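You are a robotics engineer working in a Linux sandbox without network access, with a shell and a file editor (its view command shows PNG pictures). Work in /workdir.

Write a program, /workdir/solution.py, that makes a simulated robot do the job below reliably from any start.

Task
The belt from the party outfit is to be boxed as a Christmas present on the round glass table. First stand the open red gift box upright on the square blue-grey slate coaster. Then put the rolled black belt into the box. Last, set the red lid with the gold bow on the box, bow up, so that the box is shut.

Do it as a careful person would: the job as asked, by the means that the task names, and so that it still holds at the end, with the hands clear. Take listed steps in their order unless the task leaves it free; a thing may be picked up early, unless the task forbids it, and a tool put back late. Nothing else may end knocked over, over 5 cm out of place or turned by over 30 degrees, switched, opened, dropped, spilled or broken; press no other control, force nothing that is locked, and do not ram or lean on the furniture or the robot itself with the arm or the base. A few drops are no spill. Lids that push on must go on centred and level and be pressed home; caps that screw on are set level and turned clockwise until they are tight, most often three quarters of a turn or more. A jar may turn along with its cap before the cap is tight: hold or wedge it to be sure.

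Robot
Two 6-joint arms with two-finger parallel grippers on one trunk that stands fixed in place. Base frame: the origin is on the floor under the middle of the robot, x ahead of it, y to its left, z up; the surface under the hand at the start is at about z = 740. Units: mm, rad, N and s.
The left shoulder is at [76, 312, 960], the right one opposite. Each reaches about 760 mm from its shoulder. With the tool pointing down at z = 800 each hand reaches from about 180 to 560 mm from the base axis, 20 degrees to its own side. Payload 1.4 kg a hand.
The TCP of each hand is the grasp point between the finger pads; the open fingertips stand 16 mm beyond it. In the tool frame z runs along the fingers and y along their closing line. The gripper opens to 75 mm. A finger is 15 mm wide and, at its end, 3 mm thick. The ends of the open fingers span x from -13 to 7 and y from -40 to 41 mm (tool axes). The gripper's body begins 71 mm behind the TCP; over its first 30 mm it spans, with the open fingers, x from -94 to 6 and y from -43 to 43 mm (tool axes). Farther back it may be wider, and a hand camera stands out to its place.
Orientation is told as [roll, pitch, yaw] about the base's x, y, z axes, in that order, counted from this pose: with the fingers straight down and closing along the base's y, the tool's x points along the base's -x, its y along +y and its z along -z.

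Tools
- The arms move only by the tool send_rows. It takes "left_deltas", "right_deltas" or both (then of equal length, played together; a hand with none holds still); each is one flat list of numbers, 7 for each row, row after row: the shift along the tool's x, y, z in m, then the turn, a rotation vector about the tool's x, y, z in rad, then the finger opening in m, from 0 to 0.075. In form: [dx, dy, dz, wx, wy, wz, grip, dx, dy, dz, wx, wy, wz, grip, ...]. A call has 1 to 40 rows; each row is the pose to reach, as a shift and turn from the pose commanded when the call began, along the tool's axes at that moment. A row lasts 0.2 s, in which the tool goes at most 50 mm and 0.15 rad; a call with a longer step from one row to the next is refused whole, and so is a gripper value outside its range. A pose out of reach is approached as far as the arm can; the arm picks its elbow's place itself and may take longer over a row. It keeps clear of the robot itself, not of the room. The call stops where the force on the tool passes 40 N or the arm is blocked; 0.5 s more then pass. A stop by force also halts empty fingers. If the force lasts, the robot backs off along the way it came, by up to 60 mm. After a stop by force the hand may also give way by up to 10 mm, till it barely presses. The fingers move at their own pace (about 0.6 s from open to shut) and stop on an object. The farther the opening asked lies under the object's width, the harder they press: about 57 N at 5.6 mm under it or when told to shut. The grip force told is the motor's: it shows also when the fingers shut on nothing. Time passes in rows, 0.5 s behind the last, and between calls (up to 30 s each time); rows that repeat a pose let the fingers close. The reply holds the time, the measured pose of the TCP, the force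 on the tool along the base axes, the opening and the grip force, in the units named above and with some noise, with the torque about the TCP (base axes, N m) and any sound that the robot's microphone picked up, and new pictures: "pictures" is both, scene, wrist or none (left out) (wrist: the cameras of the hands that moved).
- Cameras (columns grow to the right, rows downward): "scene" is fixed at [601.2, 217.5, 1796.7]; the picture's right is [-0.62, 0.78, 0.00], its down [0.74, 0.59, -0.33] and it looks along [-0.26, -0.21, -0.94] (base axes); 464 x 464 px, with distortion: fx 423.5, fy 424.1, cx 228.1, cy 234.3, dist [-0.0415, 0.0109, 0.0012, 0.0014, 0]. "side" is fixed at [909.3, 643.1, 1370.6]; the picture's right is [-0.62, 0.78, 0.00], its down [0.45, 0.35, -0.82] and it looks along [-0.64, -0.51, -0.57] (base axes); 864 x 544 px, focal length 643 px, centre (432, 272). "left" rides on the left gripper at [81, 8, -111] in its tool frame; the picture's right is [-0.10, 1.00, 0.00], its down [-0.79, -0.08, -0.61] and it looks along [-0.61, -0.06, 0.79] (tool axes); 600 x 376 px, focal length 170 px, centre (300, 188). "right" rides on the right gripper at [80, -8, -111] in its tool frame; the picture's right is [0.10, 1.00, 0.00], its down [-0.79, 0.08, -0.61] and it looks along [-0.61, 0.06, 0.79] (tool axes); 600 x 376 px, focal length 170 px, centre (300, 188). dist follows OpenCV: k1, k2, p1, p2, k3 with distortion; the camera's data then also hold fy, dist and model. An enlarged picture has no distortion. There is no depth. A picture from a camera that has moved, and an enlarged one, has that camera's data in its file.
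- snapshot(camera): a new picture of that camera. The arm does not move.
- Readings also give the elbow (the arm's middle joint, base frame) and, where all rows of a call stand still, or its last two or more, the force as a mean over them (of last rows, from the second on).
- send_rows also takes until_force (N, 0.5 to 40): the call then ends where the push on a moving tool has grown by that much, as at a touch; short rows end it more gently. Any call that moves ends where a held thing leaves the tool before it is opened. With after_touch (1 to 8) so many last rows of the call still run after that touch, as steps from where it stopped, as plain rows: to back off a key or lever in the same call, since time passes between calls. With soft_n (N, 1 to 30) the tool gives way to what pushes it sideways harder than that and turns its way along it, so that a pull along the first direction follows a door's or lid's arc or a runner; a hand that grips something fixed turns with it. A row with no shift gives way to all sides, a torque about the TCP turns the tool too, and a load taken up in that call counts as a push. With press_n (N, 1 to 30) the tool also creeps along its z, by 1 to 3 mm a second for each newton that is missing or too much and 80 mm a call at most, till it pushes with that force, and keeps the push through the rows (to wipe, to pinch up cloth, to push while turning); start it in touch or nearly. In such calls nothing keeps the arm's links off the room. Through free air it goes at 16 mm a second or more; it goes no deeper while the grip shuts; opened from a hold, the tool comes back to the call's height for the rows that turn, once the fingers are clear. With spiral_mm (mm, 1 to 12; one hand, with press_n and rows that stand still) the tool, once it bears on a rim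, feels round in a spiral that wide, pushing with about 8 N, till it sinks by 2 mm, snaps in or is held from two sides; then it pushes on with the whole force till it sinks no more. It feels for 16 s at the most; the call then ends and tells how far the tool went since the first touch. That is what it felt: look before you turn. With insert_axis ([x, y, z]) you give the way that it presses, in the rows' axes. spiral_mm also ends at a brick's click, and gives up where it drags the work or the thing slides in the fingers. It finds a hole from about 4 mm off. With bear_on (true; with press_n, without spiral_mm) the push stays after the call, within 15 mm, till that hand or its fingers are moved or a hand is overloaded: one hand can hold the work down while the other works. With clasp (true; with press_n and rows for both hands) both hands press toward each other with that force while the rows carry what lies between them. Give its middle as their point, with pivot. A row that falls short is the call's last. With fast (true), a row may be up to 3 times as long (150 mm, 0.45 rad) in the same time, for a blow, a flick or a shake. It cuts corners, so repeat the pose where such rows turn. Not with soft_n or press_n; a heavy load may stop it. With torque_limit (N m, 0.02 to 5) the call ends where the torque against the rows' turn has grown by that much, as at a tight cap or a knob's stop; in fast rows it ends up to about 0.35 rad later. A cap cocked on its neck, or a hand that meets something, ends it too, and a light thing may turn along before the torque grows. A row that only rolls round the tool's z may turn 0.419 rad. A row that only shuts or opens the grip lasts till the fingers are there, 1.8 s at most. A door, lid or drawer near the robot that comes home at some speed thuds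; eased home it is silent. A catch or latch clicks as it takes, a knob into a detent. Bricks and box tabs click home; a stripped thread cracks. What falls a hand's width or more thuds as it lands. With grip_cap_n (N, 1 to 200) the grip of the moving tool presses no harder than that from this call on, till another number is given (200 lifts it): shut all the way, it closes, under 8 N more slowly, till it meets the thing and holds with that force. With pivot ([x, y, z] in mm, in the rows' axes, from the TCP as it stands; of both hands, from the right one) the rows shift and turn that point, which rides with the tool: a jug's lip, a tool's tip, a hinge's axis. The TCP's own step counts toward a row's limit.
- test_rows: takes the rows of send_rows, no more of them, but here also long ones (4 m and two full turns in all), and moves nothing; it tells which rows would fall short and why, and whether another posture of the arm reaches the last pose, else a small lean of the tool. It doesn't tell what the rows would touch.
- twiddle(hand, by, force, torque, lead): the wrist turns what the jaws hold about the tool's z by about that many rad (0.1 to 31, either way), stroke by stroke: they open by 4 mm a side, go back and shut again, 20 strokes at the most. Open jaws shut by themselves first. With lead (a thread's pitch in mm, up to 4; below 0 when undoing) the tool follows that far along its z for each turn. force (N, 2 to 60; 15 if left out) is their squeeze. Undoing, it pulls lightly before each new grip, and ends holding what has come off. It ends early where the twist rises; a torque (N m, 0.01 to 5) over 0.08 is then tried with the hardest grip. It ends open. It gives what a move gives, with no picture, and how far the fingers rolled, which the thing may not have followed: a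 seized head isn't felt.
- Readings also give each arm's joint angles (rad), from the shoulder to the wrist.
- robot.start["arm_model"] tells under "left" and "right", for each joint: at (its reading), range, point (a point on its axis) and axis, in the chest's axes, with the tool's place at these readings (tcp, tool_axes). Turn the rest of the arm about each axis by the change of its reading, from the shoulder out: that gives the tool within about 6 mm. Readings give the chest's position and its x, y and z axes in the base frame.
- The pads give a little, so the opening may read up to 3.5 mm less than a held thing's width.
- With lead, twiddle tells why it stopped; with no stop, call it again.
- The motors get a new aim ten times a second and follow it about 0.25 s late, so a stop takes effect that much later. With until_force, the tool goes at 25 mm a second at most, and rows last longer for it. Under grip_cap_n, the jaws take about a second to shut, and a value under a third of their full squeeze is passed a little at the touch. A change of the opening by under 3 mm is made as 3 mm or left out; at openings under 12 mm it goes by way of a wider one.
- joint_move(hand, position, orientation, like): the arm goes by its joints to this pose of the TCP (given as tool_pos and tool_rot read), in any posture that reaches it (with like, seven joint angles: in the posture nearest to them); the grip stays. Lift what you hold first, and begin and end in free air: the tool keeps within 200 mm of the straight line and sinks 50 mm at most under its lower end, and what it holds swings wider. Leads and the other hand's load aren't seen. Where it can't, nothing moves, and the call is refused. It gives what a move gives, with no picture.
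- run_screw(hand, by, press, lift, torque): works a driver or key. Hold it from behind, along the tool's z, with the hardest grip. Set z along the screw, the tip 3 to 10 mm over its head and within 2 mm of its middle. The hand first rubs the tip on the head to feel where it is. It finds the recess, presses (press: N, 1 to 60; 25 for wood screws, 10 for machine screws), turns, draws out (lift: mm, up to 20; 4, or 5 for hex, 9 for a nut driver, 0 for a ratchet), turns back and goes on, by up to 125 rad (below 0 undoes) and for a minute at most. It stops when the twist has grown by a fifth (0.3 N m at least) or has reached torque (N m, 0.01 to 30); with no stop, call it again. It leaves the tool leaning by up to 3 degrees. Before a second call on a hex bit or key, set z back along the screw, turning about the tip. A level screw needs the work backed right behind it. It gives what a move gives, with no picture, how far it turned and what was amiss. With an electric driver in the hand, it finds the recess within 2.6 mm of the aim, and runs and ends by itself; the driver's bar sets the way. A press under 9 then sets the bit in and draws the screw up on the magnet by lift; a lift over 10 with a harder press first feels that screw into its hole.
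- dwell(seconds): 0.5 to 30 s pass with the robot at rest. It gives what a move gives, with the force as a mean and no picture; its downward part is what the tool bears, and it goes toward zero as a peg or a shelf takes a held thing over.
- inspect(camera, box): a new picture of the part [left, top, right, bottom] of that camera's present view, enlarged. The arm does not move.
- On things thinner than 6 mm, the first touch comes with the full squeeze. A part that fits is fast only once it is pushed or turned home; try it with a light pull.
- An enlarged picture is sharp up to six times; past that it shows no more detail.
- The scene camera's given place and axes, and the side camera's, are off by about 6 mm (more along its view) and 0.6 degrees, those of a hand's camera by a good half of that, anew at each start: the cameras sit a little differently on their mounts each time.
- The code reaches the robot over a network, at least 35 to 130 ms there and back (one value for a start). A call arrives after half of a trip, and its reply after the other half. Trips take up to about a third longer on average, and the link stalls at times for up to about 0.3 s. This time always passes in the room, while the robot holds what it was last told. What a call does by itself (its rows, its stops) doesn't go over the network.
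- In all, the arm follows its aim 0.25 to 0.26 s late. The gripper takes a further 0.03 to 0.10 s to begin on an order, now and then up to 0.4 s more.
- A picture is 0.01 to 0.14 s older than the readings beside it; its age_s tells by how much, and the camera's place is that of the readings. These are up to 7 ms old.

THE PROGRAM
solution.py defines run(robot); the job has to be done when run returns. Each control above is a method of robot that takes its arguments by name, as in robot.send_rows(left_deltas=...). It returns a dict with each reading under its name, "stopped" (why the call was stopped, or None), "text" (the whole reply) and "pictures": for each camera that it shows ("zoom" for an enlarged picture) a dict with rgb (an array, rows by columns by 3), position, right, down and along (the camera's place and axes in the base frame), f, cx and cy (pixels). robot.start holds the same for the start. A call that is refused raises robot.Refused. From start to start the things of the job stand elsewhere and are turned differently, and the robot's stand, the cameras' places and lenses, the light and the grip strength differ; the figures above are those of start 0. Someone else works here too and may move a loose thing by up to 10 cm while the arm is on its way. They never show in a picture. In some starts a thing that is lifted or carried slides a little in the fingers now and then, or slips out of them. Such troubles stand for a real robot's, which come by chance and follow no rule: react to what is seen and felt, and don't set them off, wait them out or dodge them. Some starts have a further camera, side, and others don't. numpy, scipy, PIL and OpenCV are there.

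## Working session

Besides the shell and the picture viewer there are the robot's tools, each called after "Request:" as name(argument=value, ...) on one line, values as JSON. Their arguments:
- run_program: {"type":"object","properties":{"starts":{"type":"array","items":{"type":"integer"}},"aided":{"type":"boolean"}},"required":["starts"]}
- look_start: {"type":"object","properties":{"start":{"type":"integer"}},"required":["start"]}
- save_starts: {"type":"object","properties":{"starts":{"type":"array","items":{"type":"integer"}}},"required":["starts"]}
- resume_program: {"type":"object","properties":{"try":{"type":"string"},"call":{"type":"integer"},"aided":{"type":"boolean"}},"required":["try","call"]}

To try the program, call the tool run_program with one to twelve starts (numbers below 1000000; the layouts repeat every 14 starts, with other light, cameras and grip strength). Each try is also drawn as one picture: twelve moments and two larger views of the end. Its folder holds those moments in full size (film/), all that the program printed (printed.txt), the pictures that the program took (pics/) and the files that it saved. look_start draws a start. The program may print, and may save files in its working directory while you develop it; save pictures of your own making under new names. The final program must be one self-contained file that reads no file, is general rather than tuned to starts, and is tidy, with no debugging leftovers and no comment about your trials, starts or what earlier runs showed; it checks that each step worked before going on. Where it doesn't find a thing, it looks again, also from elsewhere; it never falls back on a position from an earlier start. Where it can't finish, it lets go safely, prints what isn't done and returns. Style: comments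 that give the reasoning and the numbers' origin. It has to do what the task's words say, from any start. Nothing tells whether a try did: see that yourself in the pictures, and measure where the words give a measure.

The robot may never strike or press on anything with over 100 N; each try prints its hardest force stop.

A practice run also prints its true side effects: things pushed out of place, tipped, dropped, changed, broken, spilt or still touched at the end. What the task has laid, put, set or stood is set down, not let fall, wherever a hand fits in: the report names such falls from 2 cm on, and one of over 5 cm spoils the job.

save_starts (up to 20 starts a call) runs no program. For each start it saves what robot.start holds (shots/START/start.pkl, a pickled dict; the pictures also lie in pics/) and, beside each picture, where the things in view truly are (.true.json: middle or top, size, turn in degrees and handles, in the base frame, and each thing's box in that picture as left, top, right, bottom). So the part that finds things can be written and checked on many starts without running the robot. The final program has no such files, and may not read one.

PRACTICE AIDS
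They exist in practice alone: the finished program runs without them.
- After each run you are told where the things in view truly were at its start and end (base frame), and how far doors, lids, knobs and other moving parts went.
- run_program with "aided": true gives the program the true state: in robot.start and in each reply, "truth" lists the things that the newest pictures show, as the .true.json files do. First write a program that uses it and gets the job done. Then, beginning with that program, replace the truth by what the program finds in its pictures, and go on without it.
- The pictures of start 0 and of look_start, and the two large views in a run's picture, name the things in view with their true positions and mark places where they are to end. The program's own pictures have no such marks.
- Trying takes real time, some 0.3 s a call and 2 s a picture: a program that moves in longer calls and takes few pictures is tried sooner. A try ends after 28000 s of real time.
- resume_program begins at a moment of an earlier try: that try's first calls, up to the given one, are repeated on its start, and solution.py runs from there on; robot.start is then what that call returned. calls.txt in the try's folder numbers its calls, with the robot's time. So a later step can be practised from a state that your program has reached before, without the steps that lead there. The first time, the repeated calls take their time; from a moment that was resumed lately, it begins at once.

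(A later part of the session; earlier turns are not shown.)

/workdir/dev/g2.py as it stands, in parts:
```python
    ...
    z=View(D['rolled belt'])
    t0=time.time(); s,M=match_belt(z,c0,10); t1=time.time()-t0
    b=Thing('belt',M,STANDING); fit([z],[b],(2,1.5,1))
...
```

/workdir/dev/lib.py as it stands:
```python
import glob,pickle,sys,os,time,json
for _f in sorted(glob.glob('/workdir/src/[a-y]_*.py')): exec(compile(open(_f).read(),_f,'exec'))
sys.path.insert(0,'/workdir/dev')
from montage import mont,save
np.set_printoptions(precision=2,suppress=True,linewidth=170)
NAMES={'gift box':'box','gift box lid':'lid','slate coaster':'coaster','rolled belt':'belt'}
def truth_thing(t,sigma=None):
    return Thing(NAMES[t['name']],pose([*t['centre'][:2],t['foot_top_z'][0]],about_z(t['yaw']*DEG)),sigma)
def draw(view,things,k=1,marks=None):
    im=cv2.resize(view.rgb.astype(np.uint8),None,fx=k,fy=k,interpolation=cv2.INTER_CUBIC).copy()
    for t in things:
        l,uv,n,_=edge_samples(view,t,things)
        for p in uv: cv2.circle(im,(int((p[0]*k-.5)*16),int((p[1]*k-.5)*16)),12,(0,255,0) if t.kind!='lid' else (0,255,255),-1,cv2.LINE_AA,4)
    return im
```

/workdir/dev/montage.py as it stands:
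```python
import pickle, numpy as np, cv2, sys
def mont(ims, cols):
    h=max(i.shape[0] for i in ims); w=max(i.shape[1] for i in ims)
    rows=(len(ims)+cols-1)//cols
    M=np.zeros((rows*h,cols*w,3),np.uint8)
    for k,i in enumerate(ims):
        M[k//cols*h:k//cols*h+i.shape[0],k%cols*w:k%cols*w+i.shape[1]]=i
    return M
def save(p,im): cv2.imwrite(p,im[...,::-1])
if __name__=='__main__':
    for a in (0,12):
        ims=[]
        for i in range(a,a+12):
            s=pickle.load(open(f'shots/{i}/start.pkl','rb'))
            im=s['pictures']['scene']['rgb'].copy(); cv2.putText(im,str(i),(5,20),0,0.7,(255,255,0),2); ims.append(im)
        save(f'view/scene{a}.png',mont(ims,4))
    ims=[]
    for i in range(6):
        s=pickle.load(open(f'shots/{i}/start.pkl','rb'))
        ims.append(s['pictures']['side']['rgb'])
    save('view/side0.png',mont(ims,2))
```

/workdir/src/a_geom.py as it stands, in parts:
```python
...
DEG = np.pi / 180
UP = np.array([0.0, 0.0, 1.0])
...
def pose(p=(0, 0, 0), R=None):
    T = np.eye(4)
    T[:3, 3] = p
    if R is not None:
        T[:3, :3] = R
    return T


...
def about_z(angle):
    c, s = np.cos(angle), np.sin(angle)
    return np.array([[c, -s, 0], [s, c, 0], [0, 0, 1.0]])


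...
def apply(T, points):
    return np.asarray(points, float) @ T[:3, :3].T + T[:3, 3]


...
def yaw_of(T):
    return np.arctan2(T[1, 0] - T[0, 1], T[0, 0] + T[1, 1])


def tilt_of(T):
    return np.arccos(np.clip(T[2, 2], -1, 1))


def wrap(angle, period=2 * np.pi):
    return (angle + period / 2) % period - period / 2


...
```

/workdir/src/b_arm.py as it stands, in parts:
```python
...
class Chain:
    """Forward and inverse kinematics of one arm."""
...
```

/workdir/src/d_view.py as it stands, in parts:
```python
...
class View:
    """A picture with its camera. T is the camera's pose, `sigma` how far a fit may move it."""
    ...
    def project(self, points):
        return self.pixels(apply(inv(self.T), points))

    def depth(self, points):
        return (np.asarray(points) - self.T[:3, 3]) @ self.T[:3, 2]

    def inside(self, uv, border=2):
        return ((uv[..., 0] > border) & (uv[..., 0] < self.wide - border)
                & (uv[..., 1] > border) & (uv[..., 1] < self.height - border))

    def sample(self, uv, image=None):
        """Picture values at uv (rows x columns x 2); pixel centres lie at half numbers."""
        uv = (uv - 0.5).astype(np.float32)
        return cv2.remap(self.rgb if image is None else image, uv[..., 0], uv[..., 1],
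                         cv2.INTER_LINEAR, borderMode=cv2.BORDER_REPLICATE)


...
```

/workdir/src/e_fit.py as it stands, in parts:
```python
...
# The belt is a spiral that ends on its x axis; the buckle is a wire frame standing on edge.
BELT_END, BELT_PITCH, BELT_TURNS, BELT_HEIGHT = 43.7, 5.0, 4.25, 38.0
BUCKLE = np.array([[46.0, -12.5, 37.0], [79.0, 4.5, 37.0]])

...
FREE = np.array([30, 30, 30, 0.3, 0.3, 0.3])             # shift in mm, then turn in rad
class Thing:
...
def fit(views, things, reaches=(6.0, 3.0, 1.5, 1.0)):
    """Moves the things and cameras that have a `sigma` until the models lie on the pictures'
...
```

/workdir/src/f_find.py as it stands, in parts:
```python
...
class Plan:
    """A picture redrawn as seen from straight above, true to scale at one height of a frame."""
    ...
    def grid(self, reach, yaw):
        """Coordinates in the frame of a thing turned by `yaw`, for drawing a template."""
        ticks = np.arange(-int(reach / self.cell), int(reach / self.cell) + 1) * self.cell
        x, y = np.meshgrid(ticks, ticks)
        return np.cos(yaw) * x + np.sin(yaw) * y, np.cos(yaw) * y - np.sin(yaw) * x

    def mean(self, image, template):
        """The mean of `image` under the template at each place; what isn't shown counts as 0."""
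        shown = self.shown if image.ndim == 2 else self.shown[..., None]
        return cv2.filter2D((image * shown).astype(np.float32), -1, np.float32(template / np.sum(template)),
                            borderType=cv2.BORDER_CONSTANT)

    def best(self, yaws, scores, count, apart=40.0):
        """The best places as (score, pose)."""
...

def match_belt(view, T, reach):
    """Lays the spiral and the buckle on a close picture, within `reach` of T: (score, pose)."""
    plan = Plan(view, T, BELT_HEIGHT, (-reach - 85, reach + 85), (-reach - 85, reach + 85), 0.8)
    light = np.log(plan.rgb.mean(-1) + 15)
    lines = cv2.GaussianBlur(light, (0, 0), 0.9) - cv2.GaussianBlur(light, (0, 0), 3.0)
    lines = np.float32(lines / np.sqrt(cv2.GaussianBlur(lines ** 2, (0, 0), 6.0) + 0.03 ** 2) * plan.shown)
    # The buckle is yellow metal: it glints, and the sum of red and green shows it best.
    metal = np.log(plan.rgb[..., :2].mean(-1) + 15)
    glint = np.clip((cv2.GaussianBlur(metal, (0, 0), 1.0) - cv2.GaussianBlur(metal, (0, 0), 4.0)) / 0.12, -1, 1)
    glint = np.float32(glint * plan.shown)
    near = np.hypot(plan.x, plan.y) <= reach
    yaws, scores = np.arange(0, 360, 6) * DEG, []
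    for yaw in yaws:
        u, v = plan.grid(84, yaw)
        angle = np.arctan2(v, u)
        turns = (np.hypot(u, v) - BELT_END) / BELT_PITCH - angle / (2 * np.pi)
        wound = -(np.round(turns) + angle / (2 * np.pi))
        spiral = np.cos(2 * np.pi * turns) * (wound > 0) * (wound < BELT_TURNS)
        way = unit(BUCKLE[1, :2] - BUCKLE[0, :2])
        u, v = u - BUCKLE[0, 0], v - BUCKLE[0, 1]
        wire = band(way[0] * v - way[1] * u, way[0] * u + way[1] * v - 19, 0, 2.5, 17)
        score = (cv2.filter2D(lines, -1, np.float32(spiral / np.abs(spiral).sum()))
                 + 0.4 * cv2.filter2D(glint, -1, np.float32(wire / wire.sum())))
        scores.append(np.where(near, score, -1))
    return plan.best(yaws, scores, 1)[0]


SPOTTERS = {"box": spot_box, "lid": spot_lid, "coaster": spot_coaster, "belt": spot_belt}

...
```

View /workdir/view/z.png

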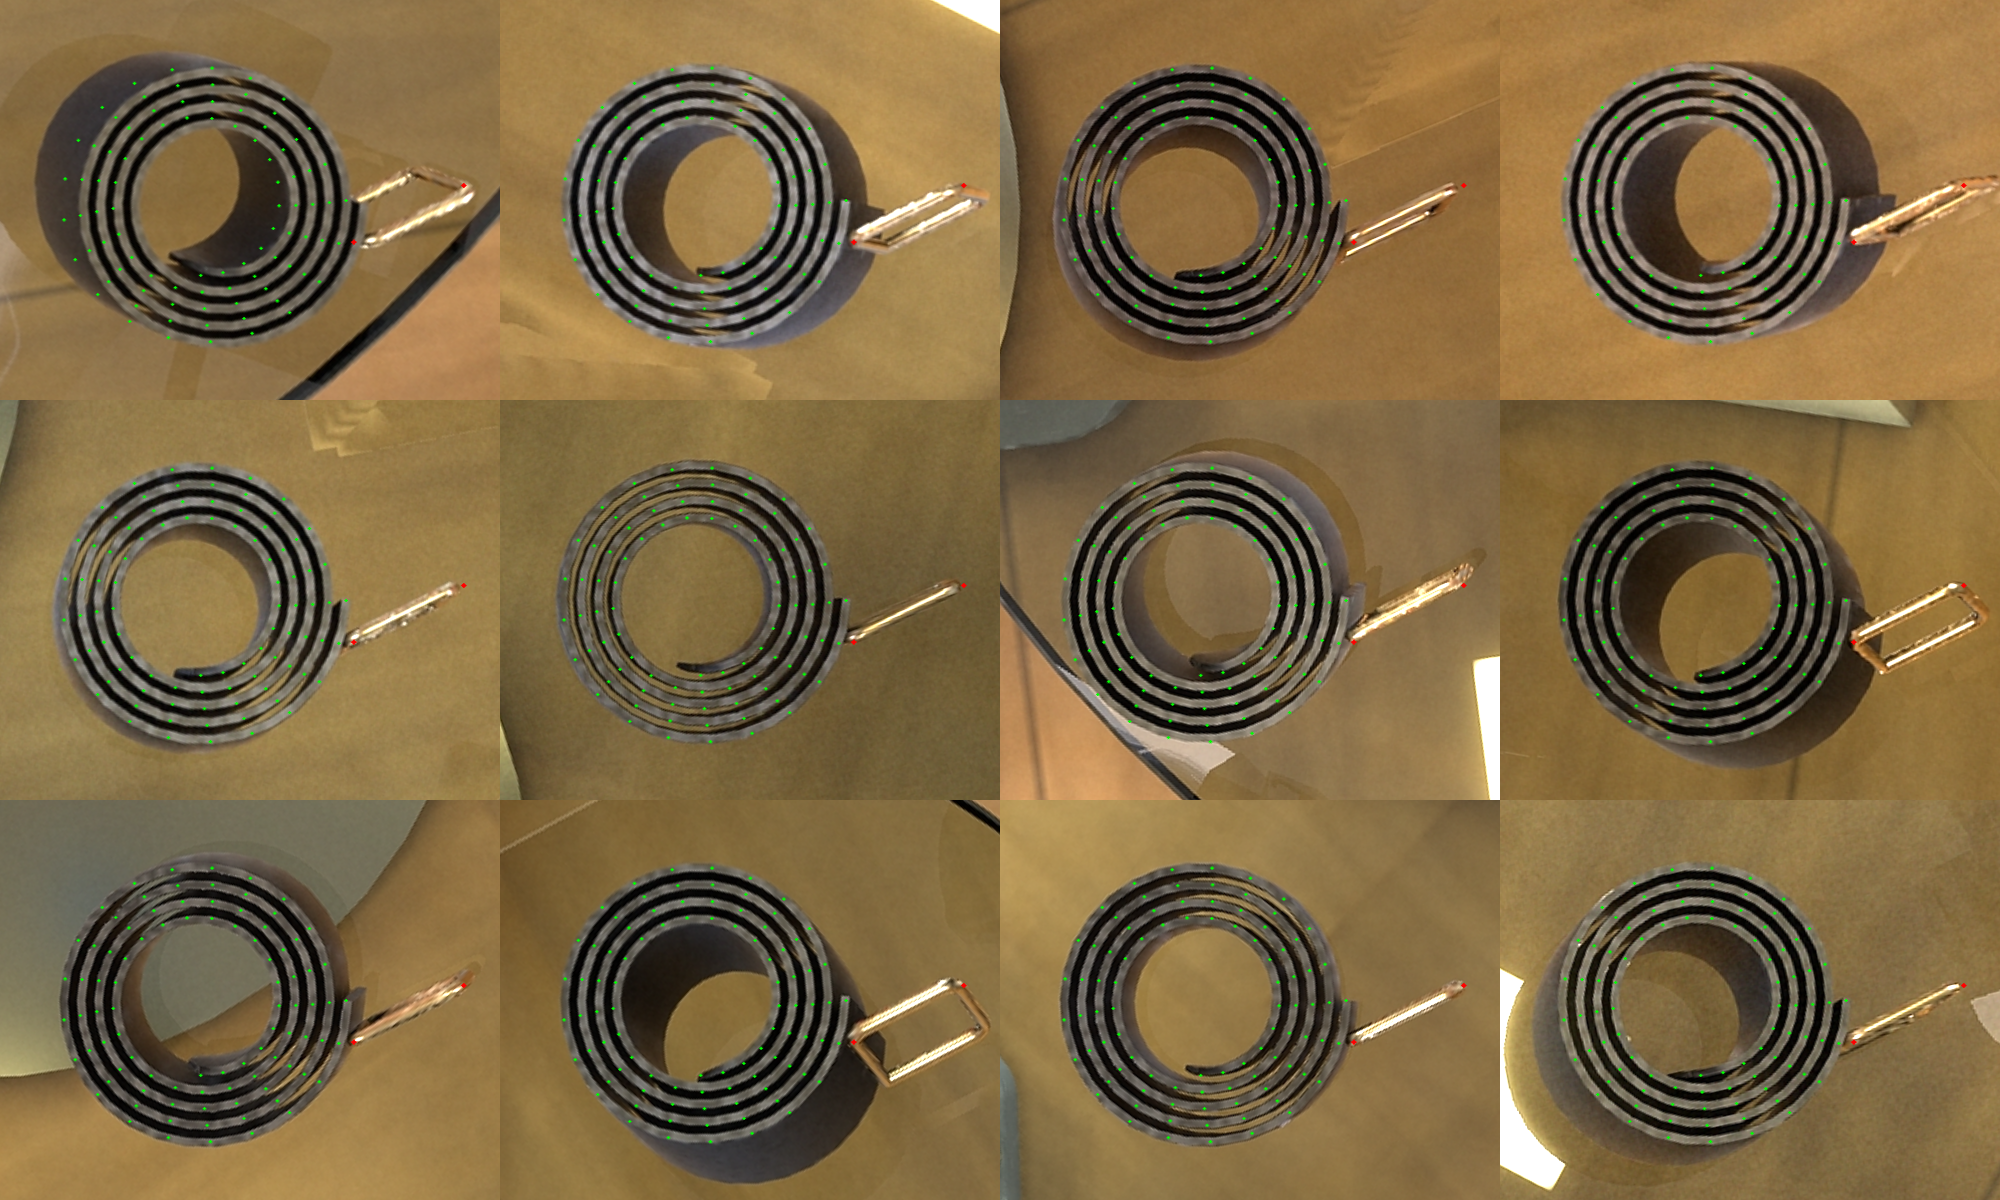

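```bash
cd /workdir && python3 - <<'EOF'
import re
s=open('src/f_find.py').read()
a=s.index('def match_belt'); b=s.index('SPOTTERS =')
s=s[:a]+'''def match_belt(view, T, reach):
    """Lays the spiral and then the buckle on a close picture, within `reach` of T: (score, pose)."""
    plan = Plan(view, T, BELT_HEIGHT, (-reach - 50, reach + 50), (-reach - 50, reach + 50), 0.7)
    light = np.log(plan.rgb.mean(-1) + 15)
    lines = cv2.GaussianBlur(light, (0, 0), 1.0) - cv2.GaussianBlur(light, (0, 0), 3.5)
    lines = np.float32(lines / np.sqrt(cv2.GaussianBlur(lines ** 2, (0, 0), 7.0) + 0.03 ** 2) * plan.shown)
    # Turning a spiral only shifts the phase of its lines, so their strength gives the middle.
    u, v = plan.grid(45, 0)
    coil = (np.hypot(u, v) > 23) & (np.hypot(u, v) < 41)
    phase = 2 * np.pi * np.hypot(u, v) / BELT_PITCH - np.arctan2(v, u)
    strength = np.hypot(*(cv2.filter2D(lines, -1, np.float32(wave(phase) * coil / coil.sum())) for wave in (np.cos, np.sin)))
    score, T = plan.best([0.0], [np.where(np.hypot(plan.x, plan.y) <= reach, strength, 0)], 1)[0]
    # The buckle is thin yellow metal: brighter than what lies to either side of it.
    scale = view.f[0] / view.depth(T[:3, 3])
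    metal = cv2.GaussianBlur(np.log(view.rgb[..., :2].mean(-1) + 15), (0, 0), 0.5 * scale)
    glint = cv2.morphologyEx(metal, cv2.MORPH_TOPHAT, cv2.getStructuringElement(cv2.MORPH_ELLIPSE, (int(5 * scale) * 2 + 1,) * 2))
    wires = np.concatenate([np.linspace(*(BUCKLE - drop * UP), 16)[2:] for drop in (0, 0, 35)])
    turned = [T @ pose(R=about_z(yaw)) for yaw in np.arange(0, 360, 1.5) * DEG]
    uv = view.project(np.array([apply(K, wires) for K in turned]))
    shine = (np.minimum(view.sample(uv, glint), 0.6) * view.inside(uv)).mean(1)
    return score, turned[np.argmax(ndimage.gaussian_filter1d(shine, 1.0, mode="wrap"))]


'''+s[b:]
open('src/f_find.py','w').write(s)
s=open('src/e_fit.py').read()
s=s.replace('43.7, 5.0, 4.25','43.2, 4.97, 4.25').replace('[[46.0, -12.5, 37.0], [79.0, 4.5, 37.0]]','[[45.5, -12.3, 36.5], [77.5, 4.3, 36.5]]')
open('src/e_fit.py','w').write(s)
EOF
sed -i 's/match_belt(z,c0,10)/match_belt(z,c0,20)/' dev/g2.py; python3 dev/g2.py
cat > dev/g4.py <<'EOF'
exec(open('/workdir/dev/lib.py').read())
ims=[]
for i in range(12):
    D=pickle.load(open(f'runs/006_start{i}/data.pkl','rb')); th=D['truth']
    T=truth_thing(th['rolled belt']).T@pose([-17,0,0])
    h=[h for h in D['hand'] if h['name']=='rolled belt'][0]
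    for key in ('pic','zoom'):
        z=View(h[key])
        t0=time.time(); s,M=match_belt(z,T,30); t1=time.time()-t0
        b=Thing('belt',M,FREE); fit([z],[b],(2,1.5,1))
        print(i,key,round(s,2),(M[:2,3]-T[:2,3]),round(wrap(yaw_of(M)-yaw_of(T))/DEG),round(wrap(yaw_of(b.T)-yaw_of(T))/DEG),round(b.seen[z],2),b.place-T[:3,3],round(tilt_of(b.T)/DEG,1),b.spread,round(t1,2),z.rgb.shape)
    ims.append(cv2.resize(draw(z,[b]),(500,400)))
save('view/z.png',mont(ims,4))
EOF
python3 dev/g4.py
```

```text
0 f 423 scene 0.65 [3.24 9.91] -2 -1 0.76 0.03 (464, 464, 3)
1 f 537 scene 0.65 [2.05 3.98] 1 1 0.73 0.02 (464, 464, 3)
2 f 390 scene 0.59 [-6.94 -0.95] 1 0 0.87 0.02 (464, 464, 3)
3 f 534 scene 0.66 [4.25 2.37] 0 0 0.79 0.02 (464, 464, 3)
4 f 437 scene 0.59 [2.36 2.71] 0 1 0.81 0.02 (464, 464, 3)
5 f 592 scene 0.43 [7.16 8.01] -1 -1 0.79 0.02 (464, 464, 3)
6 f 592 scene 0.63 [13.97 15.43] 1 1 0.62 0.02 (464, 464, 3)
7 f 475 scene 0.61 [-4.63 -0.57] 1 0 0.9 0.02 (464, 464, 3)
8 f 592 scene 0.58 [-6.29  6.05] 0 0 0.78 0.02 (464, 464, 3)
9 f 495 scene 0.64 [ 8.19 15.88] 2 3 0.94 0.02 (464, 464, 3)
10 f 427 scene 0.46 [-8.21 -6.13] -1 0 0.89 0.02 (464, 464, 3)
11 f 457 scene 0.64 [-0.41  6.42] 0 1 0.92 0.02 (464, 464, 3)
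0 pic 0.36 [ 8.82 -1.19] 3 1 0.8 [12.72 -0.34 -2.8 ] 3.3 [1.33 0.64 1.06 0.02 0.02 0.02] 0.02 (376, 600, 3)
0 zoom 0.47 [ 8.13 -1.09] 3 1 0.81 [ 9.48 -2.16 -0.1 ] 2.8 [0.93 0.53 0.76 0.01 0.01 0.01] 0.02 (376, 600, 3)
1 pic 0.58 [-6.36 -5.66] 2 0 0.92 [-5.24 -6.17 -1.39] 1.4 [1.16 0.74 1.09 0.01 0.01 0.02] 0.02 (376, 600, 3)
1 zoom 0.6 [-6.99 -5.97] 2 2 0.86 [-7.59 -6.55 -0.03] 1.8 [0.74 0.47 0.68 0.01 0.01 0.01] 0.02 (376, 600, 3)
2 pic 0.5 [3.19 2.66] 2 4 0.83 [0.49 1.84 3.24] 1.0 [1.11 0.71 0.94 0.02 0.01 0.01] 0.02 (376, 600, 3)
2 zoom 0.55 [2.92 2.02] 2 3 0.82 [0.02 1.83 3.31] 1.0 [0.77 0.47 0.64 0.01 0.01 0.01] 0.02 (376, 600, 3)
3 pic 0.52 [7.38 6.22] -117 -119 0.83 [ 17.11   7.37 -10.48] 1.4 [1.86 0.73 1.47 0.02 0.02 0.01] 0.02 (376, 600, 3)
3 zoom 0.58 [6.5  5.77] -117 -119 0.75 [ 16.96   7.46 -10.75] 1.4 [1.23 0.46 0.95 0.01 0.01 0.01] 0.02 (376, 600, 3)
4 pic 0.39 [0.8  1.48] 0 0 0.72 [ 1.14  2.18 -0.81] 1.3 [1.45 0.83 1.26 0.02 0.02 0.02] 0.02 (376, 600, 3)
4 zoom 0.55 [0.8  1.48] -2 -1 0.81 [ 1.33  2.33 -1.42] 1.4 [0.87 0.53 0.76 0.01 0.01 0.01] 0.02 (376, 600, 3)
5 pic 0.33 [12.92  3.91] -2 0 0.87 [10.32  2.46  4.47] 3.2 [1.55 0.8  1.18 0.02 0.01 0.01] 0.02 (376, 600, 3)
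5 zoom 0.38 [12.92  3.91] -2 0 0.84 [10.86  2.57  4.2 ] 3.5 [1.06 0.5  0.78 0.01 0.01 0.01] 0.02 (376, 600, 3)
6 pic 0.33 [ -5.67 -10.08] 3 3 0.6 [-0.37 -7.64 -4.02] 1.6 [2.05 1.14 1.7  0.03 0.03 0.01] 0.02 (376, 600, 3)
6 zoom 0.36 [ -5.67 -10.08] 3 3 0.53 [ 0.17 -7.13 -4.71] 2.1 [1.56 0.8  1.29 0.02 0.02 0.01] 0.02 (376, 600, 3)
7 pic 0.28 [-11.14  -9.85] 2 1 0.67 [-10.4   -7.97  -1.86] 2.6 [1.67 0.93 1.57 0.02 0.02 0.01] 0.02 (376, 600, 3)
7 zoom 0.31 [-10.44  -9.75] 0 0 0.64 [-8.36 -8.04 -4.06] 2.2 [1.36 0.69 1.26 0.01 0.01 0.01] 0.02 (376, 600, 3)
8 pic 0.31 [-9.3 -7.7] 25 26 0.67 [-10.2   -6.59  -2.62] 3.9 [1.48 1.05 1.36 0.02 0.02 0.02] 0.02 (376, 600, 3)
8 zoom 0.38 [-10.28  -7.86] 175 177 0.64 [-17.97 -11.41   7.47] 3.6 [1.17 0.81 1.1  0.01 0.01 0.02] 0.02 (376, 600, 3)
9 pic 0.58 [-2.65 -3.92] -103 -101 0.75 [ 3.41  0.02 -4.17] 2.5 [2.52 0.83 1.92 0.02 0.02 0.01] 0.02 (376, 600, 3)
9 zoom 0.61 [-3.59 -4.2 ] -117 -117 0.59 [ 1.14 -3.05 -6.23] 2.3 [1.76 0.68 1.43 0.02 0.02 0.01] 0.02 (376, 600, 3)
10 pic 0.5 [-0.42 -3.95] 57 55 0.72 [-2.78 -6.14  2.71] 2.0 [1.49 0.91 1.27 0.02 0.02 0.02] 0.02 (376, 600, 3)
10 zoom 0.58 [-0.42 -3.95] 3 3 0.83 [ 0.56 -4.22 -1.51] 1.2 [0.93 0.49 0.79 0.01 0.01 0.01] 0.02 (376, 600, 3)
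11 pic 0.49 [0.66 2.16] -3 -3 0.84 [-0.25  1.1   1.85] 0.9 [1.51 1.22 1.38 0.02 0.01 0.01] 0.02 (376, 600, 3)
11 zoom 0.58 [0.04 1.84] -3 -2 0.87 [-0.88  0.84  1.75] 0.8 [0.92 0.74 0.83 0.01 0.01 0.01] 0.02 (376, 600, 3)
```

View /workdir/view/z.png

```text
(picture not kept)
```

```bash
cd /workdir && cat > dev/h1.py <<'EOF'
exec(open('/workdir/dev/lib.py').read())
for i in range(14):
    s=pickle.load(open(f'shots/{i}/start.pkl','rb'))
    th={}
    for f in glob.glob(f'shots/{i}/pics/*.true.json'):
        th.update({NAMES[t['name']]:t for t in json.load(open(f))['things'] if 'centre' in t and t['name'] in NAMES})
    C={n:Chain(n,s) for n in ('left','right')}
    out=f'{i:2d}'
    for k in ('box','coaster','belt','lid'):
        c=np.array(th[k]['centre']); out+=f' | {k} {c[0]:4.0f},{c[1]:4.0f}'
        for n in C:
            d=c-C[n].base; r=np.hypot(*d[:2]); a=np.arctan2(d[1],d[0])
            if k=='box' and n=='left': out+=f' L{r:4.0f}/{wrap(th[k]["yaw"]*DEG-a,np.pi/2)/DEG:3.0f}'
            if k=='coaster': out+=f' {n[0].upper()}{r:4.0f}'
            if k=='belt' and n=='right': out+=f' R{r:4.0f}'
            if k=='lid': out+=f' {n[0].upper()}{r:4.0f}/{wrap((th[k]["yaw"]+8)*DEG-a,np.pi)/DEG:3.0f}'
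    print(out)
print(C['left'].low/DEG,C['left'].high/DEG,C['right'].low/DEG,C['right'].high/DEG,C['left'].base)
EOF
python3 dev/h1.py; python3 - <<'EOF'
import json,glob
for i in (0,14,28,1,15,29):
    print(i,[(t['name'],t['centre'],t['yaw']) for t in json.load(open(f'/workdir/shots/{i}/pics/000_scene.true.json'))['things'] if 'centre' in t])
EOF
```

```text
 0 | box  577, 167 L 534/  9 | coaster  418, 142 L 391 R 569 | belt  326,-240 R 273 | lid  517,-132 L 629/-61 R 487/ 56
 1 | box  549, 232 L 494/-14 | coaster  361,  90 L 367 R 493 | belt  428,-119 R 410 | lid  631,-112 L 704/ 20 R 601/-34
 2 | box  580, 236 L 524/ 44 | coaster  463,  52 L 473 R 535 | belt  467,-235 R 412 | lid  701, -30 L 721/ 76 R 696/ 26
 3 | box  456, 216 L 405/ 34 | coaster  301, -16 L 397 R 372 | belt  416,-244 R 360 | lid  641, -91 L 700/-28 R 617/-82
 4 | box  500, 133 L 471/-41 | coaster  339, 179 L 304 R 554 | belt  319,-249 R 264 | lid  554, -98 L 634/-32 R 534/ 87
 5 | box  560, 175 L 515/ 13 | coaster  419,  77 L 423 R 520 | belt  419,-248 R 363 | lid  574, -32 L 612/ 86 R 580/ 25
 6 | box  479, 196 L 432/-40 | coaster  354, -11 L 428 R 412 | belt  294,-220 R 247 | lid  567,-147 L 676/ 56 R 530/ -2
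 7 | box  531, 282 L 471/-18 | coaster  354, 168 L 322 R 553 | belt  421,-210 R 372 | lid  624,  31 L 625/ 33 R 654/-22
 8 | box  682, 201 L 630/ 43 | coaster  383, 243 L 328 R 632 | belt  427,-122 R 408 | lid  654,  -1 L 666/ 43 R 665/-11
 9 | box  533, 193 L 485/ 13 | coaster  325, 185 L 289 R 553 | belt  330,-200 R 288 | lid  578, -28 L 613/-12 R 585/-72
10 | box  612, 170 L 567/-21 | coaster  416, 126 L 396 R 555 | belt  378,-206 R 331 | lid  727, -45 L 751/ 67 R 714/ 19
11 | box  548, 157 L 509/  2 | coaster  359, 209 L 313 R 591 | belt  379,-110 R 371 | lid  564, -37 L 606/ 36 R 569/-26
12 | box  695, 159 L 650/-16 | coaster  386, 128 L 368 R 538 | belt  321,-220 R 273 | lid  525,-152 L 648/-34 R 488/ 84
13 | box  675, 183 L 626/ 17 | coaster  461, 133 L 435 R 590 | belt  417,-225 R 365 | lid  576,-214 L 728/-84 R 523/ 42
[-173.  -88.  -88. -178.  -88. -118.] [148. 118.  85.  -2.  88. 118.] [-148.  -88.  -88. -178.  -88. -118.] [173. 118.  85.  -2.  88. 118.] [ 59.9 300.1 960. ]
0 [('gift box', [577.0, 167.0, 788.0], -95.0), ('slate coaster', [418.0, 142.0, 742.0], -42.0), ('rolled belt', [326.0, -240.0, 759.0], -99.0), ('gift box lid', [517.0, -132.0, 766.0], 68.0)]
14 [('gift box', [577.0, 167.0, 788.0], -95.0), ('slate coaster', [418.0, 142.0, 742.0], -42.0), ('rolled belt', [326.0, -240.0, 759.0], -99.0), ('gift box lid', [517.0, -132.0, 766.0], 68.0)]
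28 [('gift box', [577.0, 167.0, 788.0], -95.0), ('slate coaster', [418.0, 142.0, 742.0], -42.0), ('rolled belt', [326.0, -240.0, 759.0], -99.0), ('gift box lid', [517.0, -132.0, 766.0], 68.0)]
1 [('gift box', [549.0, 232.0, 788.0], 158.0), ('slate coaster', [361.0, 90.0, 742.0], 49.0), ('rolled belt', [428.0, -119.0, 759.0], 116.0), ('gift box lid', [631.0, -112.0, 766.0], -24.0)]
15 [('gift box', [549.0, 232.0, 788.0], 158.0), ('slate coaster', [361.0, 90.0, 742.0], 49.0), ('rolled belt', [428.0, -119.0, 759.0], 116.0), ('gift box lid', [631.0, -112.0, 766.0], -24.0)]
29 [('gift box', [549.0, 232.0, 788.0], 158.0), ('slate coaster', [361.0, 90.0, 742.0], 49.0), ('rolled belt', [428.0, -119.0, 759.0], 116.0), ('gift box lid', [631.0, -112.0, 766.0], -24.0)]
```

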